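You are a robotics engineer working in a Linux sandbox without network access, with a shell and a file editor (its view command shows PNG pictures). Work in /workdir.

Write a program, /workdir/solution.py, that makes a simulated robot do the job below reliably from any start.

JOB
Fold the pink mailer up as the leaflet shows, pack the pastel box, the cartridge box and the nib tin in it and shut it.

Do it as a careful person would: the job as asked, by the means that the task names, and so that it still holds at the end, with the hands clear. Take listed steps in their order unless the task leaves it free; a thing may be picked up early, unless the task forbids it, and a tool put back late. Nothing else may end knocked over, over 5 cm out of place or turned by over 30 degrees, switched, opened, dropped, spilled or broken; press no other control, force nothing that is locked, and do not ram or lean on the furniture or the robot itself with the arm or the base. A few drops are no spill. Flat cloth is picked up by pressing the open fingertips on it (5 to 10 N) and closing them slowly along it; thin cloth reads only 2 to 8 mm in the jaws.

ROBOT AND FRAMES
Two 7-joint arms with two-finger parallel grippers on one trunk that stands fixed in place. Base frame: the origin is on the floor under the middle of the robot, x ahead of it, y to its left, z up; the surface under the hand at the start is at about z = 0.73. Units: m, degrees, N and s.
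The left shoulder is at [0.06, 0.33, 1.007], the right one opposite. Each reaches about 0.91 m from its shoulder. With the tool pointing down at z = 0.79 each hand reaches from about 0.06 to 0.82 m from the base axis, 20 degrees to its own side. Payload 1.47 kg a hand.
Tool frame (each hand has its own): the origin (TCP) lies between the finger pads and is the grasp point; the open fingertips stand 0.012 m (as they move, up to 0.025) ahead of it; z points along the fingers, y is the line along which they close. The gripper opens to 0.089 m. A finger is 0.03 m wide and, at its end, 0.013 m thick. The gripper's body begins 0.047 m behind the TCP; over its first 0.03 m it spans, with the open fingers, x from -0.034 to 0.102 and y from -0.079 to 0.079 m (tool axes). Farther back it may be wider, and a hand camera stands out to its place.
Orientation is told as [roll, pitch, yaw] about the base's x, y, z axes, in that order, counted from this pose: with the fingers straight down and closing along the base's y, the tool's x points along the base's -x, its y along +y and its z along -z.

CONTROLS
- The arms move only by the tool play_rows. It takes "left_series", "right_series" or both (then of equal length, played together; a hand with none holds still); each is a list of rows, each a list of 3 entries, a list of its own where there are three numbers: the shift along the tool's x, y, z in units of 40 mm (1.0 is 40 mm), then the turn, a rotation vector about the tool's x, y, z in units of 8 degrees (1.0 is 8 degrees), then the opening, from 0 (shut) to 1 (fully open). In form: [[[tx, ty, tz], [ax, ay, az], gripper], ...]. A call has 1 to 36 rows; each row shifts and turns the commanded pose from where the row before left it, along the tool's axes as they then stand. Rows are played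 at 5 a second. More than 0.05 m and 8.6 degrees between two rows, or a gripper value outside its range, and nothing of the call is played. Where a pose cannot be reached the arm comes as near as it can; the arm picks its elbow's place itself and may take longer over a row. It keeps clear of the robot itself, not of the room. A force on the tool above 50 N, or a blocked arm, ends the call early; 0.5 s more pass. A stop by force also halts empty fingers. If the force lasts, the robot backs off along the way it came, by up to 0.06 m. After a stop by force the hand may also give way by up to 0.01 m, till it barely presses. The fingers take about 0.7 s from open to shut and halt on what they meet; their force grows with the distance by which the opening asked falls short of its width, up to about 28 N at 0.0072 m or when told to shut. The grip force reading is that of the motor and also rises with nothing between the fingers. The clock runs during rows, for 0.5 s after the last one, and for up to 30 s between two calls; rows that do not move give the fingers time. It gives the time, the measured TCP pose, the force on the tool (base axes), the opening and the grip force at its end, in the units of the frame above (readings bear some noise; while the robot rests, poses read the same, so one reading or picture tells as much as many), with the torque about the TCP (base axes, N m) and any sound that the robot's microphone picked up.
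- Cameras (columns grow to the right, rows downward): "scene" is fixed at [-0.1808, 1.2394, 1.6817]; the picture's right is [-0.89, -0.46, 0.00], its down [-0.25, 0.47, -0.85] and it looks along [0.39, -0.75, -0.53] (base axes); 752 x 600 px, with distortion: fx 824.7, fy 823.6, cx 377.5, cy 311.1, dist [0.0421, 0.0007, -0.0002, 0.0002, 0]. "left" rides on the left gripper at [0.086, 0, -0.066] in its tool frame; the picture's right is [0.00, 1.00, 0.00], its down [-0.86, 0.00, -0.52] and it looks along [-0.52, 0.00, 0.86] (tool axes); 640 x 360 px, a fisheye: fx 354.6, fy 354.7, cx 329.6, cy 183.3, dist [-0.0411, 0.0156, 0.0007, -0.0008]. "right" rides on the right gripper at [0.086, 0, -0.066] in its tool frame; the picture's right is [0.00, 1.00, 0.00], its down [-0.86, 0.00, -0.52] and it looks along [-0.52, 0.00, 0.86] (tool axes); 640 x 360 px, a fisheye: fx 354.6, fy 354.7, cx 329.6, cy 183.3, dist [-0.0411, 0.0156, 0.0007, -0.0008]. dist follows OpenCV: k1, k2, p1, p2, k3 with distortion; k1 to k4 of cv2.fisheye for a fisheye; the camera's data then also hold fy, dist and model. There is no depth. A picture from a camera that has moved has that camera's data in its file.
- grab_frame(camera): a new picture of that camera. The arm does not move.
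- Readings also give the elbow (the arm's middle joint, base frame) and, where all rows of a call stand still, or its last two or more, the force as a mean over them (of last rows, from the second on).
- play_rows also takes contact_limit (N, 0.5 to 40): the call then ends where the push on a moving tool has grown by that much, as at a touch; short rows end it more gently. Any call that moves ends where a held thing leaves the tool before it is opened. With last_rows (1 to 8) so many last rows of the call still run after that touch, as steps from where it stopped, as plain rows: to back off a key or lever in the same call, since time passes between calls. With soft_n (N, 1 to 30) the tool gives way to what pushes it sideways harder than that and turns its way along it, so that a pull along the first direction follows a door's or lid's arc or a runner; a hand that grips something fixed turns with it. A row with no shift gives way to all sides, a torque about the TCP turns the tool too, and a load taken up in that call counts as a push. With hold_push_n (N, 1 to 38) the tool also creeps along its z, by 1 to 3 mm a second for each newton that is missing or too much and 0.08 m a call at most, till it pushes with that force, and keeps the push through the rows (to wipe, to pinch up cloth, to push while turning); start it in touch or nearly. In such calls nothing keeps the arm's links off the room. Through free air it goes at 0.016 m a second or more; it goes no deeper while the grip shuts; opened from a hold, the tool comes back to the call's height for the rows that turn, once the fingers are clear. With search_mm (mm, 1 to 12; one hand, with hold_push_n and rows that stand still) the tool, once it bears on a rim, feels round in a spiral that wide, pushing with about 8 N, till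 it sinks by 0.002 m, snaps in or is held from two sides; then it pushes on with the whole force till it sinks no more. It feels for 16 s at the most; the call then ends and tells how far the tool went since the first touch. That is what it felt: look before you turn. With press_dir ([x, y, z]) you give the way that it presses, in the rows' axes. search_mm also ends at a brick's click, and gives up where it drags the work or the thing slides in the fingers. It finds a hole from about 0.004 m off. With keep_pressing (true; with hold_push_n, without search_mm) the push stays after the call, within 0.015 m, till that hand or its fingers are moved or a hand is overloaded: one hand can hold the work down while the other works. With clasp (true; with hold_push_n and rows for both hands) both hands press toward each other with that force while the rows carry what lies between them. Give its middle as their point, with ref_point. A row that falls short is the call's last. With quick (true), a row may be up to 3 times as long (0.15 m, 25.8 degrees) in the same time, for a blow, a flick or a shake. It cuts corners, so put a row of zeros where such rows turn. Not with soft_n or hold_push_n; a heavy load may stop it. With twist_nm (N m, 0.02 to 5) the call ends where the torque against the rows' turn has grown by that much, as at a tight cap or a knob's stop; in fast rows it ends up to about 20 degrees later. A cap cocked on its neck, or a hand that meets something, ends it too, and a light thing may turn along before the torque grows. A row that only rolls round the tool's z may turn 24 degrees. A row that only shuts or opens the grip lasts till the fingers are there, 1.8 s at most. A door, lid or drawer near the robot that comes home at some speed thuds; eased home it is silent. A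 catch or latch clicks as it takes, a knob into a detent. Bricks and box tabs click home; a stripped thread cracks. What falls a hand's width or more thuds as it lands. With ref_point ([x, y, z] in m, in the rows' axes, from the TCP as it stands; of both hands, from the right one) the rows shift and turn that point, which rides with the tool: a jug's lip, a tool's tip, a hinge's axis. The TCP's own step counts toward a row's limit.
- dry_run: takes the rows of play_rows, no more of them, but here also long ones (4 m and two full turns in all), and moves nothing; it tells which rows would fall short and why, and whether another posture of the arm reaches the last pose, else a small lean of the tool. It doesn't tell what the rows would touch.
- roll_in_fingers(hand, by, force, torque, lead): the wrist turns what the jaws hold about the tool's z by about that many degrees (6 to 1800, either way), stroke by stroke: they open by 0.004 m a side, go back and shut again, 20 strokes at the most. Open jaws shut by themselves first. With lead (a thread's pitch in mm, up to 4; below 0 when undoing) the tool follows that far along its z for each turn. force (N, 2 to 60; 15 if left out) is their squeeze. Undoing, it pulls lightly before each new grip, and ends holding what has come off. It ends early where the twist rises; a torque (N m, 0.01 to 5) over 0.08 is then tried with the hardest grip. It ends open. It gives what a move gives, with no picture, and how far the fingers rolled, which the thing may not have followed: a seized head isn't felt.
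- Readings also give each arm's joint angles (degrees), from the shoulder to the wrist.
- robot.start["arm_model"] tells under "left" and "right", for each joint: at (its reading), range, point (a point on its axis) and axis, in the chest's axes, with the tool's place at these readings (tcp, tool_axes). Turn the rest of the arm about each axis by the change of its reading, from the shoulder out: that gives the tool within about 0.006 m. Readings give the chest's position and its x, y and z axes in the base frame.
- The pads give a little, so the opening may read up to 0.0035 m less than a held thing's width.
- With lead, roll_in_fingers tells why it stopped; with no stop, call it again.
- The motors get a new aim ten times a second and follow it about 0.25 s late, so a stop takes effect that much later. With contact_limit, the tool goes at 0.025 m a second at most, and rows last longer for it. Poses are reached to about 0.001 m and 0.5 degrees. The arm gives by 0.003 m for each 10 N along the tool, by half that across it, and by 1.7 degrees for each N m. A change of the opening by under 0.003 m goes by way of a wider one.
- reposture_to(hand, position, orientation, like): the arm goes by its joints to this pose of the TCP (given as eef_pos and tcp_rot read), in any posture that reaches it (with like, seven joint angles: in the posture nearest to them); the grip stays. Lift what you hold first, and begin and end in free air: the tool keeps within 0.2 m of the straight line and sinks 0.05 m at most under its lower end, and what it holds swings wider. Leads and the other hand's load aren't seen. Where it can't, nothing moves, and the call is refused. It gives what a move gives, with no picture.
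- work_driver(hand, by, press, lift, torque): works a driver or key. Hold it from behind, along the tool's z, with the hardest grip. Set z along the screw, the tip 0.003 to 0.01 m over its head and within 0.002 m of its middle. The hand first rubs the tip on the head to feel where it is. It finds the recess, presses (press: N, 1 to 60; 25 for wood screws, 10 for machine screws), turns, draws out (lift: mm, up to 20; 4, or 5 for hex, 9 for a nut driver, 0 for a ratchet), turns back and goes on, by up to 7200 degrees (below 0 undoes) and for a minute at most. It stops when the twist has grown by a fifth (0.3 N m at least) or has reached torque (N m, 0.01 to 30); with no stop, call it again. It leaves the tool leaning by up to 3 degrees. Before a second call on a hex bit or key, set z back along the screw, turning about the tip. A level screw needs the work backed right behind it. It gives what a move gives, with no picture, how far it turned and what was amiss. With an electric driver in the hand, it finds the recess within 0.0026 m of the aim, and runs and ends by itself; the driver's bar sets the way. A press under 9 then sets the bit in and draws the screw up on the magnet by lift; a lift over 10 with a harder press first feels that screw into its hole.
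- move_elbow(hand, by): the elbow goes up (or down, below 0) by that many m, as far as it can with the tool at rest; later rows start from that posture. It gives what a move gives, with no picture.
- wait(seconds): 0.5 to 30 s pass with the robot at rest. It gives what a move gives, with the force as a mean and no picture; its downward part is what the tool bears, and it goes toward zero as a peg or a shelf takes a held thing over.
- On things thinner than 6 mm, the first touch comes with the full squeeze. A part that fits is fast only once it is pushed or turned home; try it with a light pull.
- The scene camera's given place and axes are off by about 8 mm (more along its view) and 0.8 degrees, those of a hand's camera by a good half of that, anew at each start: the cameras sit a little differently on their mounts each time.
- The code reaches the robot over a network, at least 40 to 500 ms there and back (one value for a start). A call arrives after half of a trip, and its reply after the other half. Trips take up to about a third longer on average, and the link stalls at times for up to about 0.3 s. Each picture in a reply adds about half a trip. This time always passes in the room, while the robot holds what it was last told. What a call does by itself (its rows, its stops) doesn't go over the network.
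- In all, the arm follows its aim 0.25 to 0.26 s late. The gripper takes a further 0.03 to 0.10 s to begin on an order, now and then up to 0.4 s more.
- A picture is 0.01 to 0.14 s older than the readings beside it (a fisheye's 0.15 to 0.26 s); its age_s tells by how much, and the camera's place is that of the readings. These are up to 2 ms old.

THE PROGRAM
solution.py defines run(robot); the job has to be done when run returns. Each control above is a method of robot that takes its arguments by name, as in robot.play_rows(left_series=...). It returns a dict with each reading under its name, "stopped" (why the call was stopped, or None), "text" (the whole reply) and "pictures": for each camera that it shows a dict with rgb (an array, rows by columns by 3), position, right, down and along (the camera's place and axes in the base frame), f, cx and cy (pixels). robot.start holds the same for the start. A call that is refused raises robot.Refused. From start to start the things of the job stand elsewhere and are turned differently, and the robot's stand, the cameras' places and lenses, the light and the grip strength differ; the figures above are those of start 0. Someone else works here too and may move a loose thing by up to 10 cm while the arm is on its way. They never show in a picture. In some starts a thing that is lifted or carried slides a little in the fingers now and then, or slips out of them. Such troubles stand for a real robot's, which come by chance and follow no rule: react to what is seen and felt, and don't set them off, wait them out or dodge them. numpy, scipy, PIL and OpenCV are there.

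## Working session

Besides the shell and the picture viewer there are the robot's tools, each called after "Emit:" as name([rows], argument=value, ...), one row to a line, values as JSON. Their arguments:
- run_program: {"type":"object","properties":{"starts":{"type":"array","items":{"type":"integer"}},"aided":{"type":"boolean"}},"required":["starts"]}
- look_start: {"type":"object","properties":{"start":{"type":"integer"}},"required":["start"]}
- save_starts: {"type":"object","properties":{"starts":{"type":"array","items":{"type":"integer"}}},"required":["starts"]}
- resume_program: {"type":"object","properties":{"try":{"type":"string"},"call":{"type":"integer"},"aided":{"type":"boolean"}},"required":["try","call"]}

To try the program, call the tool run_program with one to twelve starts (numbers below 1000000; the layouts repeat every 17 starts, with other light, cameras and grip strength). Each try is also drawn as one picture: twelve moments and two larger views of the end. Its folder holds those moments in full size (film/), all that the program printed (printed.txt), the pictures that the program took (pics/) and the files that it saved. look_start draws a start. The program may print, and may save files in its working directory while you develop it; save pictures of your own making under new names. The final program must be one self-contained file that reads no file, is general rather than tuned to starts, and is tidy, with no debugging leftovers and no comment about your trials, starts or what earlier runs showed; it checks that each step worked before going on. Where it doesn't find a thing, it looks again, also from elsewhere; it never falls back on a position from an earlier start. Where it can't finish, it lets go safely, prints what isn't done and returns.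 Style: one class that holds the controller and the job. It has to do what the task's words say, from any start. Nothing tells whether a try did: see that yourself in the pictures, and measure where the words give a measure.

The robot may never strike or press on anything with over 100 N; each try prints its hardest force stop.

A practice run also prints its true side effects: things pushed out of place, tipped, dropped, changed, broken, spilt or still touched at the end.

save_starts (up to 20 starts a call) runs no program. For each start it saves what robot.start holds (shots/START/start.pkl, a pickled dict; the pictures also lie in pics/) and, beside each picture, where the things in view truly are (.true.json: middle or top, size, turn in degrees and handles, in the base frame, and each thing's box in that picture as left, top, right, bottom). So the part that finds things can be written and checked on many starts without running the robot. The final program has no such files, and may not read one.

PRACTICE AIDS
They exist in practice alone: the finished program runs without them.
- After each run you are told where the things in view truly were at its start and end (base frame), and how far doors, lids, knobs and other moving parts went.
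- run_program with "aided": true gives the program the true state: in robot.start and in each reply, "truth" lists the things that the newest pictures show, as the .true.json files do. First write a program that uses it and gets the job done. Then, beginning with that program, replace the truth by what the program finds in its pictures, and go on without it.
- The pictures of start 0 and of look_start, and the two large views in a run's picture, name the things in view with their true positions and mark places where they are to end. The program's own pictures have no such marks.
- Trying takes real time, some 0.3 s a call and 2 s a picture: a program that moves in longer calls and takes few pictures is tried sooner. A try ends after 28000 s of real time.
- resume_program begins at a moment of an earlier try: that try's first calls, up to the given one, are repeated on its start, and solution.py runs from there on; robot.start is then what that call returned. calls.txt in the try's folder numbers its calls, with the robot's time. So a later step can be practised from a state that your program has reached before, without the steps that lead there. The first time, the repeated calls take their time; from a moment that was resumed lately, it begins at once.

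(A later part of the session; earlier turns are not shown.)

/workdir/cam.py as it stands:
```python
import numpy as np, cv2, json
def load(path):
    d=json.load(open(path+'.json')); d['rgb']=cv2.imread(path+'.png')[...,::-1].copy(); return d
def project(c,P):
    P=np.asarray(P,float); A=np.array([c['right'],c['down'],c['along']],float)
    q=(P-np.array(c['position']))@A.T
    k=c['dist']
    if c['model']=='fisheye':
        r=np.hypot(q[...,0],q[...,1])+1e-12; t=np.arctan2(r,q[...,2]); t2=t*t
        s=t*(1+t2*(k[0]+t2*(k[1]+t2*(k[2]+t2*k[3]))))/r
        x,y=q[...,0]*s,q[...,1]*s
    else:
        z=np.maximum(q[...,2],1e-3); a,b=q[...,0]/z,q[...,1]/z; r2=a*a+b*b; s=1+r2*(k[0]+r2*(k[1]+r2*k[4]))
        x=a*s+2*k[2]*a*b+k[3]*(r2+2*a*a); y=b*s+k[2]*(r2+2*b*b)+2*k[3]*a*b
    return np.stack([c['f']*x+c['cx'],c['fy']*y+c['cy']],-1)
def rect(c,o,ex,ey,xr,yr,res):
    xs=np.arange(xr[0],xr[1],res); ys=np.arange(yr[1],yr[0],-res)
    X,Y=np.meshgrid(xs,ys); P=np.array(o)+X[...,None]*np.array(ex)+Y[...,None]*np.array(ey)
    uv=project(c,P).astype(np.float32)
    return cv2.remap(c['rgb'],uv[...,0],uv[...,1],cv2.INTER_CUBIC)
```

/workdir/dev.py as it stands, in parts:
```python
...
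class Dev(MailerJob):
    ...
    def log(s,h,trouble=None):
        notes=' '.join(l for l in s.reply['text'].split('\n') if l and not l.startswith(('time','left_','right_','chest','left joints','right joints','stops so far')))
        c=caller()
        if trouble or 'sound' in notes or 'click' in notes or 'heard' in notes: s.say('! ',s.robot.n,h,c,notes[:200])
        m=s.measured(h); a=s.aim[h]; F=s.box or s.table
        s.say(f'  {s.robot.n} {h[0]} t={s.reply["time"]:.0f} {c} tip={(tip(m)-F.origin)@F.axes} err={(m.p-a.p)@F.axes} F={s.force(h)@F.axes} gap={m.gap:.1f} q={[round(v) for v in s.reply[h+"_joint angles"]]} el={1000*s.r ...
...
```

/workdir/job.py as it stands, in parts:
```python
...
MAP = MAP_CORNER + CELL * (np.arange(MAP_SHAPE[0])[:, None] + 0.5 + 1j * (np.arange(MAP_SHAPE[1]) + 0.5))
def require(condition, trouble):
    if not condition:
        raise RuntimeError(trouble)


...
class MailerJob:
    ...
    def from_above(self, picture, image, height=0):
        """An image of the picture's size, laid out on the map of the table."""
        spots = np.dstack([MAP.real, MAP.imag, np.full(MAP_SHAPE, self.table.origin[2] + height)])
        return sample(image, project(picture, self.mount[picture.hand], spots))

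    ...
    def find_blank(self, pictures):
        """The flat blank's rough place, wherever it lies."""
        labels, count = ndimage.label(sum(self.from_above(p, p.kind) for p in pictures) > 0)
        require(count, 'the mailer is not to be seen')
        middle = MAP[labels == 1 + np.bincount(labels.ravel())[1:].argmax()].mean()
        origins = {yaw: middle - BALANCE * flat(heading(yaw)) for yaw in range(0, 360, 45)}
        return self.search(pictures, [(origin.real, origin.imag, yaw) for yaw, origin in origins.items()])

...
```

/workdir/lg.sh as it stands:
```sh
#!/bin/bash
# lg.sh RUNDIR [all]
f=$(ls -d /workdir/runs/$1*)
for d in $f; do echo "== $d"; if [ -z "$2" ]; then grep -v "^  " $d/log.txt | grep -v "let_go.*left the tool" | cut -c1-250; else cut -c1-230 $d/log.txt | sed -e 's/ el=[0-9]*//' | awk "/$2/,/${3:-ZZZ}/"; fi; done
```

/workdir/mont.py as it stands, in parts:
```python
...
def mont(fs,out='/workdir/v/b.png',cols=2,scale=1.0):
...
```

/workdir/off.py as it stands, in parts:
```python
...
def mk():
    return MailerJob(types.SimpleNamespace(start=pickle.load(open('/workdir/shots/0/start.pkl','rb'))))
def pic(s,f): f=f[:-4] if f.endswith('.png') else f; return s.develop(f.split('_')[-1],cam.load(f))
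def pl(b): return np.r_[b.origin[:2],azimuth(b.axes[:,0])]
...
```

```bash
cd /workdir; cat dev.py; cat off.py; cat mont.py; cat t7.py
```

```text
import os,sys,pickle,time,traceback
from job import *
np.set_printoptions(precision=1,suppress=True,linewidth=200)
PIV={'front wall':(0,-49),'back wall':(0,49),'right outer wall':(88,0),'left outer wall':(-88,0)}
FLATPIV={'lid':((0,104),['back wall']),'tuck':((0,198.5),['back wall','lid']),'right inner wall':((150,0),['right outer wall']),'left inner wall':((-150,0),['left outer wall'])}
def plain(v):
    if isinstance(v,dict): return {k:plain(x) for k,x in v.items()}
    if isinstance(v,list): return [plain(x) for x in v]
    return tuple(v) if isinstance(v,Frame) else v
def pl(b): return np.r_[b.origin[:2],azimuth(b.axes[:,0])]
def ab(k): return ''.join(w[0] for w in k.split()) if 'wing' not in k else k[0]+'wi'
def tidy(T): return {t['name'].replace('pink mailer ','').replace('lid wing','wing').replace('tuck flap','tuck'):t for t in T}
def true_box(t):
    m=t.get('pink mailer')
    if not m: return None
    A=[(0,0)];Bp=[m['centre'][:2]]
    for k,v in PIV.items():
        if k in t: A.append(v); Bp.append(t[k]['pivot'][:2])
    for k,(v,pre) in FLATPIV.items():
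        if k in t and all(p in t and abs(t[p]['now'])<4 for p in pre): A.append(v); Bp.append(t[k]['pivot'][:2])
    A=np.array(A,float); Bp=1000*np.array(Bp); a=A-A.mean(0); b=Bp-Bp.mean(0)
    y0=np.radians(m['yaw']); W=2*60**2
    yaw=np.degrees(np.arctan2((a[:,0]*b[:,1]-a[:,1]*b[:,0]).sum()+W*np.sin(y0),(a*b).sum()+W*np.cos(y0)))
    return Frame(vec(*(Bp.mean(0)-turn(UP,yaw)[:2,:2]@A.mean(0)),730),turn(UP,yaw))
JOBLINES=sys._getframe().f_lineno-24
def caller():
    f=sys._getframe(2); n=[]
    while f and len(n)<3:
        if f.f_code.co_name not in ('send','move','run','attempt','<module>','<listcomp>','<genexpr>','go','locate','snap','picture') and ('job' in f.f_code.co_filename or 'solution' in f.f_code.co_filename and f.f_lineno<JOBLINES): n.append('%s:%d'%(f.f_code.co_name,f.f_lineno))
        f=f.f_back
    return '<'.join(n[:2])
class Spy:
    def __init__(s,robot): s.r=robot; s.n=0; s.start=robot.start; s.Refused=robot.Refused; s.last=None
    def __getattr__(s,k):
        def call(**kw):
            s.n+=1; s.last=getattr(s.r,k)(**kw); return s.last
        return call
class Dev(MailerJob):
    OVERRIDE=False; FINE=False
    def __init__(s,robot):
        if 'left_eef_pos' not in robot.start: robot.start=robot.wait(seconds=0.5)
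        super().__init__(Spy(robot)); s.stage=0; s.truth={}; s.looks=[]; s.wall=time.time()
        best=None
        for f in (os.listdir('/workdir/aims') if s.reply['time']>0 else []):
            if not f.startswith('k'): continue
            v=np.array(f[1:-4].split('_'),float)
            d=np.abs(v[1:]-s.key()[1:]).max()+abs(v[0]-s.key()[0])*0.3
            if d<3 and (best is None or d<best[0]): best=(d,f)
        if best and s.reply['time']>0:
            s.__dict__.update(pickle.load(open('/workdir/aims/'+best[1],'rb'))); s.robot.n=s.calls; print('restored %.1f'%best[0],s.stage)
    def key(s): return np.r_[s.reply['time'],[1000*v for h in HANDS for v in s.reply[h+'_eef_pos']]]
    def say(s,*a): print(*a,file=open('log.txt','a'))
    def mark(s,tag):
        s.reply=s.robot.wait(seconds=0.5); s.calls=s.robot.n
        if __name__=='dev': pickle.dump({k:v for k,v in s.__dict__.items() if k not in('robot','reply','looks','wall','debug','room')},open('/workdir/aims/k'+'_'.join('%.1f'%v for v in s.key())+'.pkl','wb'))
        s.say('MARK',tag,'call',s.robot.n,'t',s.reply['time'],'wall %.0f'%(time.time()-s.wall))
    def log(s,h,trouble=None):
        notes=' '.join(l for l in s.reply['text'].split('\n') if l and not l.startswith(('time','left_','right_','chest','left joints','right joints','stops so far')))
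        c=caller()
        if trouble or 'sound' in notes or 'click' in notes or 'heard' in notes: s.say('! ',s.robot.n,h,c,notes[:200])
        m=s.measured(h); a=s.aim[h]; F=s.box or s.table
        s.say(f'  {s.robot.n} {h[0]} t={s.reply["time"]:.0f} {c} tip={(tip(m)-F.origin)@F.axes} err={(m.p-a.p)@F.axes} F={s.force(h)@F.axes} gap={m.gap:.1f} q={[round(v) for v in s.reply[h+"_joint angles"]]} el={1000*s.reply[h+"_elbow"][2]:.0f} oF={s.force(OTHER[h])@F.axes}')
    def send(s,h,path,**kw):
        if s.FINE and 'shut_lid' in caller() and 'fly' not in caller() and len(path)>4:
            for k in range(0,len(path),4):
                t=super().send(h,path[k:k+4],**kw); s.log(h,t)
                if t:
                    s.reply['text']=re.sub(r'row (\d+)',lambda m:'row %d'%(int(m[1])+k),s.reply['text']); return t
                if 'shut_lid' in caller() and tip(s.aim[h])[2]<730+125: s.peek('lid',('right',))
            return t
        t=super().send(h,path,**kw); s.log(h,t); return t
    def home(s,h,p): super().home(h,p); s.log(h,s.reply['stopped'])
    def picture(s,h):
        p=super().picture(h); s.truth=tidy(s.robot.last.get('truth',[]))
        s.looks.append(dict(n=s.robot.n,hand=h,box=s.box,folds=dict(s.folds),mount=s.mount,wood=dict(s.wood),truth=s.truth,by=caller(),things=dict(s.things)))
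        pickle.dump(plain(s.looks),open('looks.pkl','wb')); return p
    def peek(s,tag,cams=('scene',)):
        t={}
        for c in cams: t.update(tidy(s.robot.grab_frame(camera=c).get('truth',[])))
        b=true_box(t); m=t.get('pink mailer',{})
        for k,pan in (('back wall','lid'),):
            if k not in t and pan in t and b: v=(1000*vec(*t[pan]['pivot'])-b.origin)@b.axes; t[k]={'now':np.degrees(np.arctan2(v[2]-1.3,v[1]-49))}
        l='PEEK %d %s %s tilt %s '%(s.robot.n,tag,b and pl(b),m.get('tilt'))+' '.join('%s=%.0f'%(ab(k),t[k]['now']) for k in PANELS if abs(t.get(k,{}).get('now',0))>2)
        s.say(l)
    def fit(s,sittings,*a,**kw):
        q=super().fit(sittings,*a,**kw); t=true_box(s.truth)
        e=np.r_[(s.box.origin-t.origin)@t.axes[:,:2],wrap(pl(s.box)[2]-pl(t)[2])] if t else None
        ang=' '.join('%s=%s/%s'%(ab(k),'%.0f'%s.folds[k] if k in s.folds else '','%.0f'%s.truth[k]['now'] if k in s.truth else '') for k in PANELS if k in s.folds or abs(s.truth.get(k,{}).get('now',0))>2)
        s.say('SEE',s.robot.n,sittings[-1][1][-1].hand[0],caller(),pl(s.box),'err',e,'q=%.2f/%.1f'%q,ang)
        return q
    def locate(s,h,*a,**kw):
        try: super().locate(h,*a,**kw)
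        except RuntimeError:
            if not(s.OVERRIDE and s.truth): raise
            s.say('!  LOST')
        t=true_box(s.truth)
        if s.OVERRIDE and t:
            if np.linalg.norm(s.box.origin-t.origin)>4 or abs(wrap(pl(s.box)[2]-pl(t)[2]))>2.5: s.say('!  OVERRIDE'); s.box=t
            for k,v in s.truth.items():
                if k in s.folds and abs(s.folds[k]-v['now'])>18: s.say('!  FOLD',k,round(s.folds[k]),v['now']); s.folds[k]=v['now']
    def set_down(s,h,frame,size,grip,rise):
        t=tidy(s.robot.grab_frame(camera=h).get('truth',[])) if s.truth else {}
        for k in THINGS:
            if THINGS[k]==size and k in t:
                m=s.measured(h); want=s.grip_pose(frame,size,grip,size[1]-12)
                s.say('INHAND',s.robot.n,k,'off',((1000*vec(*t[k]['centre'])-m.p)@m.R-(point(frame,0,0,size[2]/2)-want.p)@want.R),'yaw',round(wrap(2*(t[k]['yaw']-azimuth(frame.axes[:,0])))/2),'tilt',t[k]['tilt'])
        super().set_down(h,frame,size,grip,rise)
    def find_thing(s,pictures,name,*a):
        f=super().find_thing(pictures,name,*a); t=s.truth.get(name)
        s.say('THING',s.robot.n,name,caller(),f and pl(f),'%.2f'%s.debug,t and (t['centre'],t['yaw'],t['tilt'])); return f
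    def push_blank(s,*a):
        super().push_blank(*a); s.say('PUSH',a,pl(s.box))
    def go(s,until=99):
        S=s.steps()
        try:
            while s.stage<min(until,len(S)):
                _,f,*a=S[s.stage]; f(*a); s.stage+=1; s.mark('after %s %s'%(f.__name__,a))
            s.peek('end',('scene','right')); print('DONE',s.stage)
        except Exception as e:
            s.say('! ',traceback.format_exc()); print('FAILED',S[s.stage][0],repr(e)[:200]); s.robot.grab_frame(camera='scene'); s.withdraw()
import glob,json,pickle,time,types
from job import *
import cam
np.set_printoptions(precision=1,suppress=True,linewidth=200)
def mk():
    return MailerJob(types.SimpleNamespace(start=pickle.load(open('/workdir/shots/0/start.pkl','rb'))))
def pic(s,f): f=f[:-4] if f.endswith('.png') else f; return s.develop(f.split('_')[-1],cam.load(f))
def pl(b): return np.r_[b.origin[:2],azimuth(b.axes[:,0])]
def draw(s,p,f,box=None,folds=None):
    im=cv2.imread(f).copy(); fr=panel_frames(box or s.box,s.folds if folds is None else folds); K=2
    im=cv2.resize(im,None,fx=K,fy=K,interpolation=cv2.INTER_CUBIC)
    px=mark_pixels(p,s.mount[p.hand],fr)[0]
    for q in px: cv2.circle(im,tuple(np.int32((q+.5)*K*4-2)),3,(255,255,0),-1,16,2)
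    m,n,o=match_edges(p,s.mount[p.hand],fr,8)
    for q,k,nn in zip(o,m,n): cv2.circle(im,tuple(np.int32((q+.5)*K*4-2)),6,(0,255,0) if abs((q-px[k])@nn)<2 else (0,0,255),-1,16,2)
    return im
def picmap(run):
    F=sorted(f for f in glob.glob(run+'/pics/*.png') if '/000_' not in f)
    N=[int(l.split()[0]) for l in open(run+'/calls.txt') if 'grab_frame' in l]
    return dict(zip(N,F))
import sys,glob,cv2,numpy as np
def mont(fs,out='/workdir/v/b.png',cols=2,scale=1.0):
    ims=[cv2.imread(f) for f in fs]
    h=max(i.shape[0] for i in ims); w=max(i.shape[1] for i in ims)
    o=[]
    for f,i in zip(fs,ims):
        c=np.zeros((h,w,3),np.uint8); c[:i.shape[0],:i.shape[1]]=i
        cv2.putText(c,f.split('/')[-1][:-4],(4,16),0,0.55,(0,255,255),1,cv2.LINE_AA); o.append(c)
    while len(o)%cols: o.append(np.zeros((h,w,3),np.uint8))
    m=np.vstack([np.hstack(o[i:i+cols]) for i in range(0,len(o),cols)])
    if scale!=1: m=cv2.resize(m,None,fx=scale,fy=scale,interpolation=cv2.INTER_AREA if scale<1 else cv2.INTER_CUBIC)
    cv2.imwrite(out,m)
if __name__=='__main__':
    run=glob.glob('/workdir/runs/%03d_*'%int(sys.argv[1]))[0]
    pat=sys.argv[2] if len(sys.argv)>2 else '*'
    fs=sorted(sum([glob.glob(run+'/pics/'+p+'.png') for p in pat.split(',')],[]))
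    fs=[f for f in fs if '/000_' not in f or pat!='*']
    mont(fs,cols=int(sys.argv[3]) if len(sys.argv)>3 else 2,scale=float(sys.argv[4]) if len(sys.argv)>4 else 1)
from off import *
import sys,job_v6
from multiprocessing import Pool
def one(run):
    out=[]
    L=pickle.load(open(run+'/looks.pkl','rb')); M=picmap(run)
    s=mk(); o=job_v6.MailerJob(s.robot)
    byn={}
    for l in open(run+'/log.txt'):
        if l.startswith('THING') and 'survey' not in l:
            w=l.split(); byn.setdefault(int(w[1]),[]).append((w[2]+' '+w[3],w[4]))
    for l in L:
        for name,by in byn.get(l['n'],[]):
            r=[]
            for j in (o,s):
                j.wood=l['wood']; j.mount=l['mount']; p=pic(j,M[l['n']])
                f=j.find_thing([p],name,*((0.6,CARD) if 'packed' in by else ()))
                t=l['truth'].get(name)
                r.append((round(float(j.debug),2),None if not(f and t) else np.r_[f.origin[:2]-1000*vec(*t['centre'][:2]),wrap(2*(azimuth(f.axes[:,0])-t['yaw']))/2].round(1).tolist()))
            if r[0]!=r[1]: out.append((run[-7:],l['n'],name,by[:9],*r))
    return out
if __name__=='__main__':
    with Pool(4) as P:
        for o in P.map(one,sorted(glob.glob('runs/12[89]_*'))):
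            for l in o: print(*l)
```

```bash
cd /workdir; cat cam.py; ls runs | tail -40; ls shots; ls shots/0 shots/0/pics; nproc; free -g; du -sh runs
```

```text
import numpy as np, cv2, json
def load(path):
    d=json.load(open(path+'.json')); d['rgb']=cv2.imread(path+'.png')[...,::-1].copy(); return d
def project(c,P):
    P=np.asarray(P,float); A=np.array([c['right'],c['down'],c['along']],float)
    q=(P-np.array(c['position']))@A.T
    k=c['dist']
    if c['model']=='fisheye':
        r=np.hypot(q[...,0],q[...,1])+1e-12; t=np.arctan2(r,q[...,2]); t2=t*t
        s=t*(1+t2*(k[0]+t2*(k[1]+t2*(k[2]+t2*k[3]))))/r
        x,y=q[...,0]*s,q[...,1]*s
    else:
        z=np.maximum(q[...,2],1e-3); a,b=q[...,0]/z,q[...,1]/z; r2=a*a+b*b; s=1+r2*(k[0]+r2*(k[1]+r2*k[4]))
        x=a*s+2*k[2]*a*b+k[3]*(r2+2*a*a); y=b*s+k[2]*(r2+2*b*b)+2*k[3]*a*b
    return np.stack([c['f']*x+c['cx'],c['fy']*y+c['cy']],-1)
def rect(c,o,ex,ey,xr,yr,res):
    xs=np.arange(xr[0],xr[1],res); ys=np.arange(yr[1],yr[0],-res)
    X,Y=np.meshgrid(xs,ys); P=np.array(o)+X[...,None]*np.array(ex)+Y[...,None]*np.array(ey)
    uv=project(c,P).astype(np.float32)
    return cv2.remap(c['rgb'],uv[...,0],uv[...,1],cv2.INTER_CUBIC)
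123_start16
123_start3
123_start5
124_start18
124_start19
124_start21
124_start23
124_start25
124_start26
125_start16
125_start3
126_start16
126_start3
127_start16
127_start3
127_start5
128_start35
128_start36
128_start38
128_start40
128_start42
128_start43
129_start41
129_start44
129_start45
129_start46
129_start47
129_start48
129_start49
129_start59
130_start51
130_start52
130_start53
130_start55
130_start57
130_start58
131_start51
131_start60
131_start61
131_start62
0
1
10
11
12
13
14
15
16
2
3
4
5
6
7
8
9
shots/0:
pics
start.pkl

shots/0/pics:
000_left.json
000_left.png
000_left.true.json
000_right.json
000_right.png
000_right.true.json
000_scene.json
000_scene.png
000_scene.true.json
2
               total        used        free      shared  buff/cache   available
Mem:               3           0           3           0           0           3
Swap:              0           0           0
1.2G	runs
```

```bash
cd /workdir; cat > t9.py <<'E'
from off import *
import sys
run=sys.argv[1]
F=sorted(f for f in glob.glob(run+'/pics/*.png') if '/000_' not in f)[:6]
s=mk()
ims=[]
for f in F:
    p=pic(s,f)
    im=cv2.imread(f)
    k=np.zeros_like(im); k[p.kind>0]=(255,0,255); k[p.kind<0]=(0,160,0)
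    ims.append(np.hstack([im,k]))
print(s.wood)
cv2.imwrite('v/b.png',cv2.resize(np.vstack(ims[:4]),None,fx=0.75,fy=0.75,interpolation=cv2.INTER_AREA))
E
python t9.py runs/131_start51
```

```text
{'left': array([ 0.2, -0.3,  5.1], dtype=float32), 'right': array([ 0.2, -0.3,  4.7], dtype=float32)}
```

View /workdir/v/b.png

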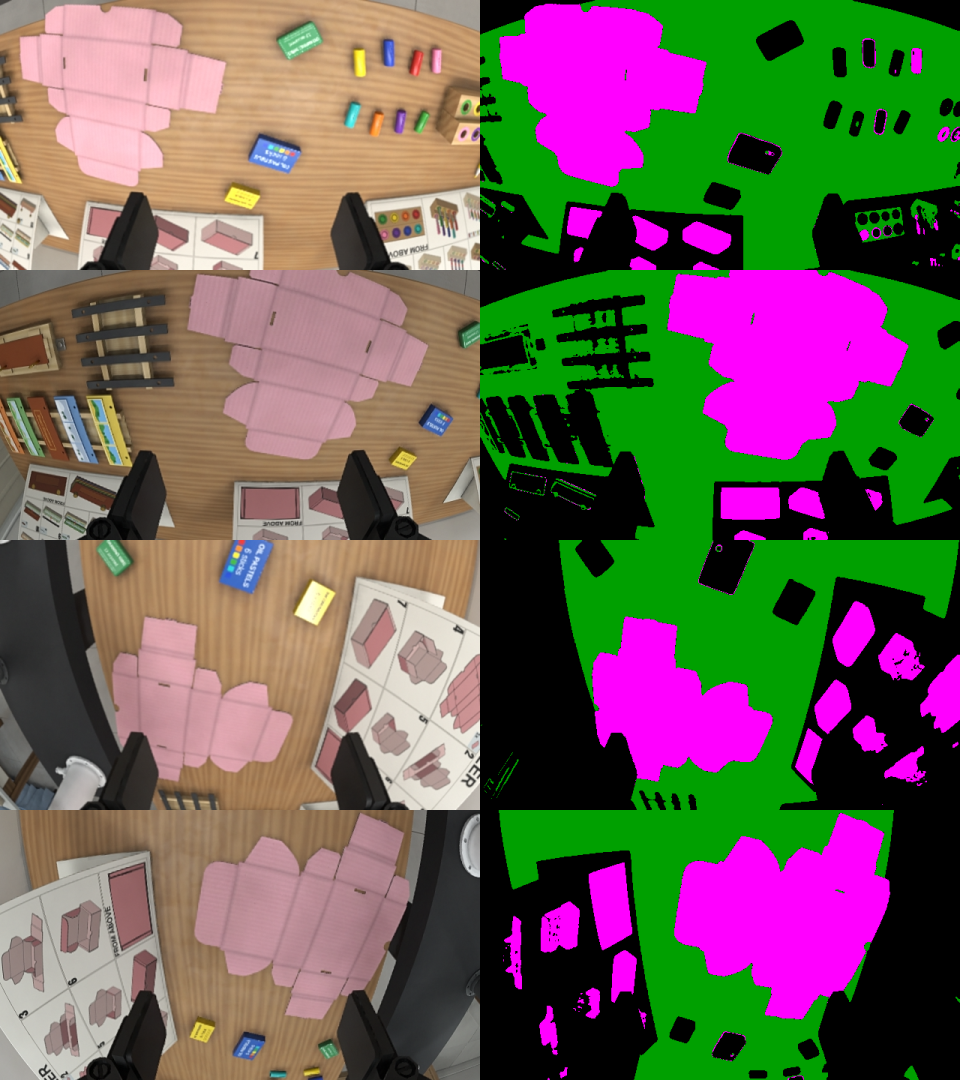

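```bash
cd /workdir; cat > t9.py <<'E'
from off import *
import sys
run=sys.argv[1]
F=sorted(f for f in glob.glob(run+'/pics/*.png') if '/000_' not in f)[:6]
s=mk()
P=[pic(s,f) for f in F]
K=[s.from_above(p,p.kind) for p in P]
v=sum(K[:4]); labels,n=ndimage.label(v>0); c=np.bincount(labels.ravel())[1:]; print(sorted(c)[-5:]*np.array(16))
def col(v): 
    k=np.zeros(v.shape+(3,),np.uint8); k[v>0]=(255,0,255); k[v<0]=(0,160,0); return k[::-1,::-1]
cv2.imwrite('v/b.png',np.vstack([np.hstack([col(K[0]),col(K[1]),col(v)]),np.hstack([col(K[2]),col(K[3]),col(sum(K))])]))
E
python t9.py runs/131_start51
```

```text
[ 1696  9472 13936 91440 98624]
```

View /workdir/v/b.png

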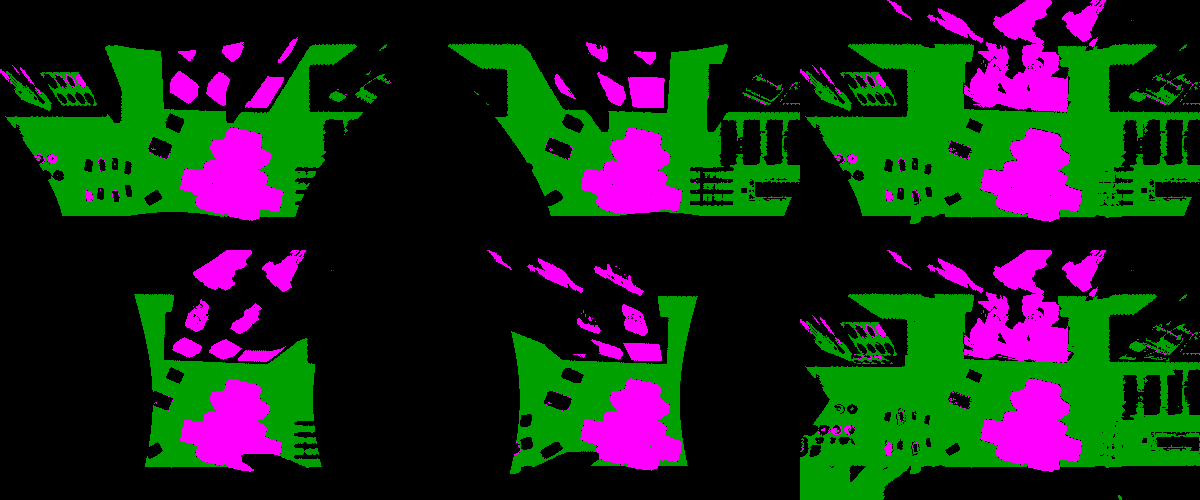

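```bash
cd /workdir; cp job.py job_v7.py; python - <<'E'
s=open('job.py').read()
s=s.replace('''        """The flat blank's rough place, wherever it lies."""
        labels, count = ndimage.label(sum(self.from_above(p, p.kind) for p in pictures) > 0)
        require(count, 'the mailer is not to be seen')
        middle = MAP[labels == 1 + np.bincount(labels.ravel())[1:].argmax()].mean()
''','''        """The flat blank's rough place: the pink patch that lies in the table's plane, so that all pictures agree on it."""
        votes = sum(self.from_above(p, p.kind) for p in pictures)
        labels, count = ndimage.label(votes > 1)
        require(count, 'the mailer is not to be seen')
        middle = MAP[labels == 1 + np.bincount(labels.ravel(), votes.ravel() ** 2)[1:].argmax()].mean()
''')
open('job.py','w').write(s)
E
cat > t9.py <<'E'
from off import *
import sys
from multiprocessing import Pool
def one(run):
    try:
        L=[l for l in open(run+'/log.txt') if l.startswith('SEE')][0]
        F=sorted(f for f in glob.glob(run+'/pics/*.png') if '/000_' not in f)[:4]
        s=mk(); P=[pic(s,f) for f in F]
    except Exception as e: return run,repr(e)
    v=sum(s.from_above(p,p.kind) for p in P); labels,n=ndimage.label(v>1); c=np.sort(np.bincount(labels.ravel(),v.ravel()**2)[1:])[-2:]
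    return run,pl(s.find_blank(P)),c,L[L.index('['):].split(']')[0]
if __name__=='__main__':
    with Pool(2) as P:
        for r in P.map(one,sorted(glob.glob('runs/12[4789]_*')+glob.glob('runs/131_*'))): print(*r)
E
time python t9.py; ./lg.sh 131_start61 | tail -30 | cut -c1-260
```

```text
runs/124_start18 [ 635.5 -340.1 -170.5] [ 3550. 46671.] [ 638.  -341.9 -170.2
runs/124_start19 [588.6 -78.7 136.9] [ 5440. 83055.] [591.4 -80.7 136.6
runs/124_start21 [ 538.1 -138.2  -76.2] [ 5165. 86129.] [ 538.4 -137.3  -76.3
runs/124_start23 [610.5 -78.8 152.3] [ 7407. 85023.] [610.5 -76.3 152.7
runs/124_start25 [ 351.4  -47.9 -134.2] [10974. 85489.] [ 352.4  -44.5 -134.8
runs/124_start26 [ 506.2 -265.6  -63.2] [ 4142. 73405.] [ 508.7 -264.1  -62.3
runs/127_start16 [ 566.8 -207.1   46.6] [ 6224. 86689.] [ 565.3 -214.2   47.3
runs/127_start3 [596.3 -96.  136.4] [ 7491. 82707.] [602.2 -87.2 135.2
runs/127_start5 [ 649.1 -189.8 -118.1] [ 2204. 69271.] [ 654.9 -178.3 -120.2
runs/128_start35 [ 638.8 -346.6 -170.8] [ 2603. 47236.] [ 638.2 -341.  -169.9
runs/128_start36 [591.7 -81.1 137. ] [ 4150. 81096.] [590.6 -81.7 136.4
runs/128_start38 [ 538.5 -135.1  -75.3] [ 5678. 82252.] [ 537.9 -137.9  -76.1
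runs/128_start40 [612.5 -76.3 153. ] [ 7757. 84595.] [610.8 -75.4 152.5
runs/128_start42 [ 352.5  -40.9 -135. ] [ 8646. 87117.] [ 352.6  -43.2 -135.2
runs/128_start43 [ 512.9 -267.4  -62.2] [ 3769. 79165.] [ 509.3 -264.6  -62. 
runs/129_start41 [ 435.3 -101.5  154.3] [ 9559. 87299.] [ 437.6 -102.8  153.5
runs/129_start44 [ 563.3 -244.5  -80.5] [ 1348. 73820.] [ 560.8 -242.6  -80.6
runs/129_start45 [ 561.8 -287.2 -149.9] [ 3443. 63352.] [ 563.6 -285.8 -149.5
runs/129_start46 [ 452.  -255.5 -102.3] [ 1325. 74265.] [ 451.3 -256.3 -102.3
runs/129_start47 [ 564.3 -281.1 -166.4] [ 3606. 63725.] [ 560.5 -285.4 -166.2
runs/129_start48 [ 466.5 -263.4  -63.2] [ 5046. 80558.] [ 467.3 -263.1  -63.2
runs/129_start49 [ 474.4 -137.2  -17.4] [10242. 88309.] [ 474.3 -134.1  -17.7
runs/129_start59 [ 352.6  -47.6 -134.6] [ 8355. 85930.] [ 352.1  -44.1 -134.8
runs/131_start51 [ 336.8 -125.5 -103.1] [ 7895. 85782.] [ 829.2 -122.    27.7
runs/131_start60 [ 507.3 -264.5  -62.1] [ 3210. 77781.] [ 509.5 -264.4  -62.1
runs/131_start61 [ 562.9 -240.3  -80.7] [ 1412. 68984.] [ 560.2 -242.6  -80.9
runs/131_start62 [ 559.9 -283.1 -149.9] [ 3620. 62018.] [ 564.2 -285.4 -149.5
MARK after fold_back [] call 135 t 343.9 wall 302
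SEE 142 r fold_ears:1309 [ 475.2 -140.8  -86.3] err None q=0.92/0.3 fw=72/ bw=86/ l=1/ rfe=-2/ rbe=-8/ lfe=-9/ lbe=-18/
SEE 148 r fold_ears:1310 [ 476.5 -141.   -86.5] err None q=0.93/0.3 fw=95/ bw=77/ l=-2/ rfe=-3/ rbe=85/ lfe=-14/ lbe=-23/
SEE 153 r fold_ears:1311 [ 481.5 -140.2  -84.8] err None q=0.93/0.3 fw=79/ bw=77/ l=-0/ rfe=93/ rbe=81/ lfe=-18/ lbe=-18/
SEE 156 l fold_ears:1314 [ 478.5 -139.6  -84.4] err None q=0.93/0.2 fw=78/ bw=75/ l=2/ rfe=95/ rbe=80/ lfe=-14/ lbe=-22/
MARK after fold_ears ['right'] call 157 t 394.3 wall 350
SEE 163 l fold_ears:1309 [ 478.5 -139.4  -84.4] err None q=0.94/0.2 fw=77/ bw=74/ l=3/ rfe=97/ rbe=85/ lfe=-12/ lbe=-22/
SEE 171 l fold_ears:1310 [ 479.4 -139.3  -84.2] err None q=0.88/0.2 fw=76/ bw=77/ l=2/ rfe=97/ rbe=85/ lfe=-3/ lbe=86/
SEE 178 l fold_ears:1311 [ 483.8 -141.   -86.2] err None q=0.94/0.3 fw=80/ bw=79/ l=-1/ rfe=93/ rbe=85/ lfe=93/ lbe=84/
MARK after fold_ears ['left'] call 179 t 454.2 wall 409
!  180 left fly:402<square_back:1100 left hand out of reach, approached as far as the arm can: row 7 (row 7: the arm is stretched; short by 0.027 m and 0.0 degrees)
!  181 left square_back:1101<fold_side:1318 left hand out of reach, approached as far as the arm can: row 1 (row 1: the arm is stretched; short by 0.009 m and 0.0 degrees)
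SEE 185 l fold_side:1321 [ 483.5 -141.1  -86.5] err None q=0.97/0.2 fw=77/ bw=79/ l=2/ rfe=97/ rbe=85/ lfe=93/ lbe=88/
SEE 197 l fold_side:1322 [ 483.8 -140.5  -86.3] err None q=0.91/0.4 fw=77/ bw=79/ l=1/ rfe=97/ rbe=85/ lfe=90/ lbe=86/ low=37/ lwt=20/ liw=85/
!  204 left latch_side:1137<fold_side:1323 heard: click
SEE 208 l fold_side:1323 [ 484.5 -139.9  -86.7] err None q=0.98/0.3 fw=77/ bw=79/ l=3/ rfe=97/ rbe=85/ lfe=92/ lbe=79/ low=89/ lwt=83/ liw=97/
SEE 211 r fold_side:1325 [ 483.  -141.7  -86.6] err None q=0.93/0.3 fw=83/ bw=81/ l=0/ rfe=93/ rbe=87/ lfe=96/ lbe=84/ low=88/ lwt=86/ liw=97/
MARK after fold_side ['left'] call 212 t 528.5 wall 499
SEE 220 r fold_side:1321 [ 484.5 -142.6  -86.7] err None q=0.96/0.3 fw=82/ bw=80/ l=2/ rfe=93/ rbe=86/ lfe=97/ lbe=86/ low=88/ lwt=83/ liw=97/
SEE 231 r fold_side:1322 [ 484.4 -141.4  -87.1] err None q=0.89/0.4 fw=81/ bw=80/ l=2/ rfe=93/ rbe=86/ row=39/ rwt=-4/ riw=48/ lfe=97/ lbe=86/ low=87/ lwt=83/ liw=97/
!  236 right latch_side:1137<fold_side:1323 stopped in row 7 (right hand): the held thing left the tool; the commanded pose is now the measured one
SEE 245 r fold_side:1323 [ 485.5 -145.3  -86.6] err None q=0.89/0.4 fw=83/ bw=80/ l=1/ rfe=93/ rbe=85/ row=54/ rwt=32/ riw=72/ lfe=97/ lbe=86/ low=86/ lwt=83/ liw=97/
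!  254 right latch_side:1137<fold_side:1323 heard: click stopped in row 8 (right hand): the held thing left the tool; the commanded pose is now the measured one
SEE 260 r fold_side:1323 [ 485.4 -146.7  -87.2] err None q=0.94/0.3 fw=82/ bw=90/ l=2/ rfe=93/ rbe=83/ row=88/ rwt=83/ riw=97/ lfe=97/ lbe=86/ low=88/ lwt=83/ liw=97/
SEE 263 l fold_side:1325 [ 482.8 -145.5  -86.3] err None q=0.95/0.3 fw=82/ bw=91/ l=-1/ rfe=96/ rbe=85/ row=88/ rwt=88/ riw=97/ lfe=93/ lbe=83/ low=87/ lwt=83/ liw=97/
MARK after fold_side ['right'] call 264 t 649.8 wall 666
SEE 269 l fold_lid_flaps:1330 [ 484.  -144.5  -86.5] err None q=0.93/0.3 fw=81/ bw=89/ l=2/ rfe=97/ rbe=85/ row=88/ rwt=85/ riw=97/ lfe=93/ lbe=83/ low=88/ lwt=83/ liw=97/
!  Traceback (most recent call last):
RuntimeError: the tuck flap is not in the fingers

real	0m48.429s
user	1m27.545s
sys	0m0.595s
```

```bash
cd /workdir; ./lg.sh 131_start61 'MARK after fold_side ..right' | cut -c1-200; for r in runs/12[489]_* runs/131_start6*; do echo $r $(grep "fold_lid_flaps" $r/log.txt | grep SEE | head -1 | grep -o " bw=[^ ]* l=[^ ]*") $(grep -m1 "fold_tuck" $r/log.txt | grep -o "tip=.*gap=[0-9.]*"); done
```

```text
== /workdir/runs/131_start61
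MARK after fold_side ['right'] call 264 t 649.8 wall 666
  265 r t=653 fly:402<hold_side:1151 tip=[194.2 -22.1  99.8] err=[-0.3  0.  -0.2] F=[ 0.1 -0.2  0.5] gap=33.9 q=[-15, -9, 14, 152, 8, 23, 168] oF=[-0.2  0.5 -0.1]
  266 r t=657 hold_side:1152<fold_lid_flaps:1329 tip=[ 84.3 -21.5  29.6] err=[-0.1  0.4  0.2] F=[-0.2 -0.  -0.2] gap=9.9 q=[-99, -13, 120, 150, 36, 12, 165] oF=[ 0.1 -0.   0.2]
  267 r t=658 hold_side:1153<fold_lid_flaps:1329 tip=[ 84.3 -21.2  29.5] err=[-0.2  0.7  2.1] F=[ 0.1 -4.3  7.7] gap=9.9 q=[-99, -14, 120, 150, 36, 12, 165] oF=[ 0.2 -0.  -0.4]
  268 l t=660 fly:402<fold_lid_flaps:1330 tip=[-139.3  -69.9  195.7] err=[ 0.7  0.1 -1.6] F=[-0.  -0.1 -0.1] gap=89.0 q=[39, 4, 6, 117, -1, 59, 174] oF=[ 0.6 -3.2  8.4]
SEE 269 l fold_lid_flaps:1330 [ 484.  -144.5  -86.5] err None q=0.93/0.3 fw=81/ bw=89/ l=2/ rfe=97/ rbe=85/ row=88/ rwt=85/ riw=97/ lfe=93/ lbe=83/ low=88/ lwt=83/ liw=97/
  270 l t=662 from_side:1163<fold_lid_flaps:1331 tip=[-239.9   40.1  242.4] err=[0.1 0.1 0.1] F=[ 0.1  0.1 -0.1] gap=89.0 q=[27, 6, 0, 106, 0, 67, 121] oF=[ 0.6 -2.7  7.8]
  271 l t=664 from_side:1164<fold_lid_flaps:1331 tip=[-170.8   67.8  179.7] err=[-0.8 -0.1 -0.5] F=[ 0.2 -0.1 -0.2] gap=43.7 q=[10, 23, -3, 121, 91, 76, 43] oF=[ 1.  -2.1  6.4]
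  272 l t=667 fold_tuck:1173<fold_lid_flaps:1333 tip=[-59.1  72.6 180.6] err=[-5.2  4.9  3.6] F=[-9.2  0.4  6.8] gap=0.0 q=[17, 28, 4, 112, 100, 65, 45] oF=[ 6.5 -0.2  6.7]
!  Traceback (most recent call last):
  File "solution.py", line 1535, in go
    _,f,*a=S[s.stage]; f(*a); s.stage+=1; s.mark('after %s %s'%(f.__name__,a))
                       ~^^^^
  File "solution.py", line 1333, in fold_lid_flaps
    self.fold_tuck(hand)
    ~~~~~~~~~~~~~~^^^^^^
  File "solution.py", line 1174, in fold_tuck
    require(self.measured(hand).gap > CARD / 2, 'the tuck flap is not in the fingers')
    ~~~~~~~^^^^^^^^^^^^^^^^^^^^^^^^^^^^^^^^^^^^^^^^^^^^^^^^^^^^^^^^^^^^^^^^^^^^^^^^^^^
  File "solution.py", line 65, in require
    raise RuntimeError(trouble)
RuntimeError: the tuck flap is not in the fingers

  274 l t=670 withdraw:1404 tip=[-156.4   73.5  200. ] err=[-0.  -0.5 -0.6] F=[ 0.3  1.3 -0.4] gap=14.2 q=[9, 22, -1, 120, 91, 74, 46] oF=[-0.7 -0.1  4.3]
  275 r t=672 withdraw:1404 tip=[ 84.6 -44.8 127.2] err=[-0.2  0.5  0.8] F=[-0.  -0.1 -0.9] gap=23.7 q=[-45, -32, 63, 151, 43, 38, 161] oF=[ 0.1 -0.2  0.5]
runs/124_start18
runs/124_start19
runs/124_start21
runs/124_start23
runs/124_start25 bw=82/86 l=12/1 tip=[-54.8 68.2 176.1] err=[-1. 0.8 -0.7] F=[ 0.4 -1. 0.1] gap=3.3
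runs/124_start26
runs/128_start35 bw=80/82 l=2/1 tip=[-55. 68.2 176.7] err=[-1.2 0.8 -0.1] F=[-1. 0.9 0.6] gap=2.8
runs/128_start36 bw=86/88 l=1/0 tip=[-53.9 66.5 177.2] err=[-0.1 -1. 0.4] F=[-0.4 -0.4 2.7] gap=2.9
runs/128_start38 bw=85/88 l=3/1 tip=[-54.1 67.3 176.8] err=[-0.3 -0. 0. ] F=[-1.7 -0.2 1.6] gap=2.7
runs/128_start40 bw=85/86 l=2/1 tip=[-54. 66.8 177. ] err=[-0.3 -0.6 0.2] F=[-0.5 -0.7 -0.1] gap=3.2
runs/128_start42
runs/128_start43 bw=80/82 l=4/0 tip=[-54.6 67. 176.9] err=[-0.9 -0.4 0.1] F=[-0.2 0.8 0.1] gap=3.0
runs/129_start41 bw=86/88 l=5/1 tip=[-54.2 66.9 176.2] err=[-0.4 -0.4 -0.6] F=[-1.1 -0.5 0.2] gap=2.8
runs/129_start44 bw=80/82 l=2/1 tip=[-54. 67.7 177.1] err=[-0.2 0.2 0.2] F=[0.2 0.9 1.1] gap=3.2
runs/129_start45 bw=85/87 l=3/1 tip=[-54.6 67.8 176.7] err=[-0.8 0.4 -0.1] F=[-0.5 -0.6 0.1] gap=2.9
runs/129_start46 bw=80/82 l=6/1 tip=[-53.8 67.4 176.2] err=[-0. -0. -0.7] F=[0.4 0.8 0. ] gap=2.8
runs/129_start47 bw=86/88 l=2/1 tip=[-54.5 66.9 177.9] err=[-0.7 -0.5 1. ] F=[ 1. -0.8 0. ] gap=2.5
runs/129_start48 bw=86/87 l=2/1 tip=[-54.1 65.7 177.7] err=[-0.3 -1.6 0.9] F=[-0.4 -0.7 0.5] gap=3.0
runs/129_start49 bw=87/87 l=1/1 tip=[-53.5 67.1 176.7] err=[ 0.3 -0.3 -0.1] F=[ 0.8 -0.3 0.3] gap=3.1
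runs/129_start59 bw=84/87 l=7/1 tip=[-53.9 67.8 176.5] err=[-0.2 0.3 -0.4] F=[ 0.8 -0.7 -0.2] gap=2.8
runs/131_start60 bw=80/ l=6/ tip=[-54.6 67.8 177.5] err=[-0.8 0.3 0.6] F=[-0.7 1. 2.5] gap=2.5
runs/131_start61 bw=89/ l=2/ tip=[-59.1 72.6 180.6] err=[-5.2 4.9 3.6] F=[-9.2 0.4 6.8] gap=0.0
runs/131_start62 bw=86/ l=1/ tip=[-54.1 66.4 175.9] err=[-0.3 -0.9 -0.9] F=[ 0.2 -0.8 0.4] gap=2.5
```

```bash
cd /workdir; ls runs/131_start61/pics | tail -6; ls runs/131_start61/film; python -c "
from mont import *
import glob
F=sorted(glob.glob('runs/131_start61/pics/*.png'))
mont(F[-4:])"
```

```text
305_left.json
305_left.png
311_left.json
311_left.png
316_scene.json
316_scene.png
00_0s.png
01_40s.png
02_64s.png
03_93s.png
04_122s.png
05_154s.png
06_234s.png
07_296s.png
08_383s.png
09_481s.png
10_594s.png
11_672s.png
```

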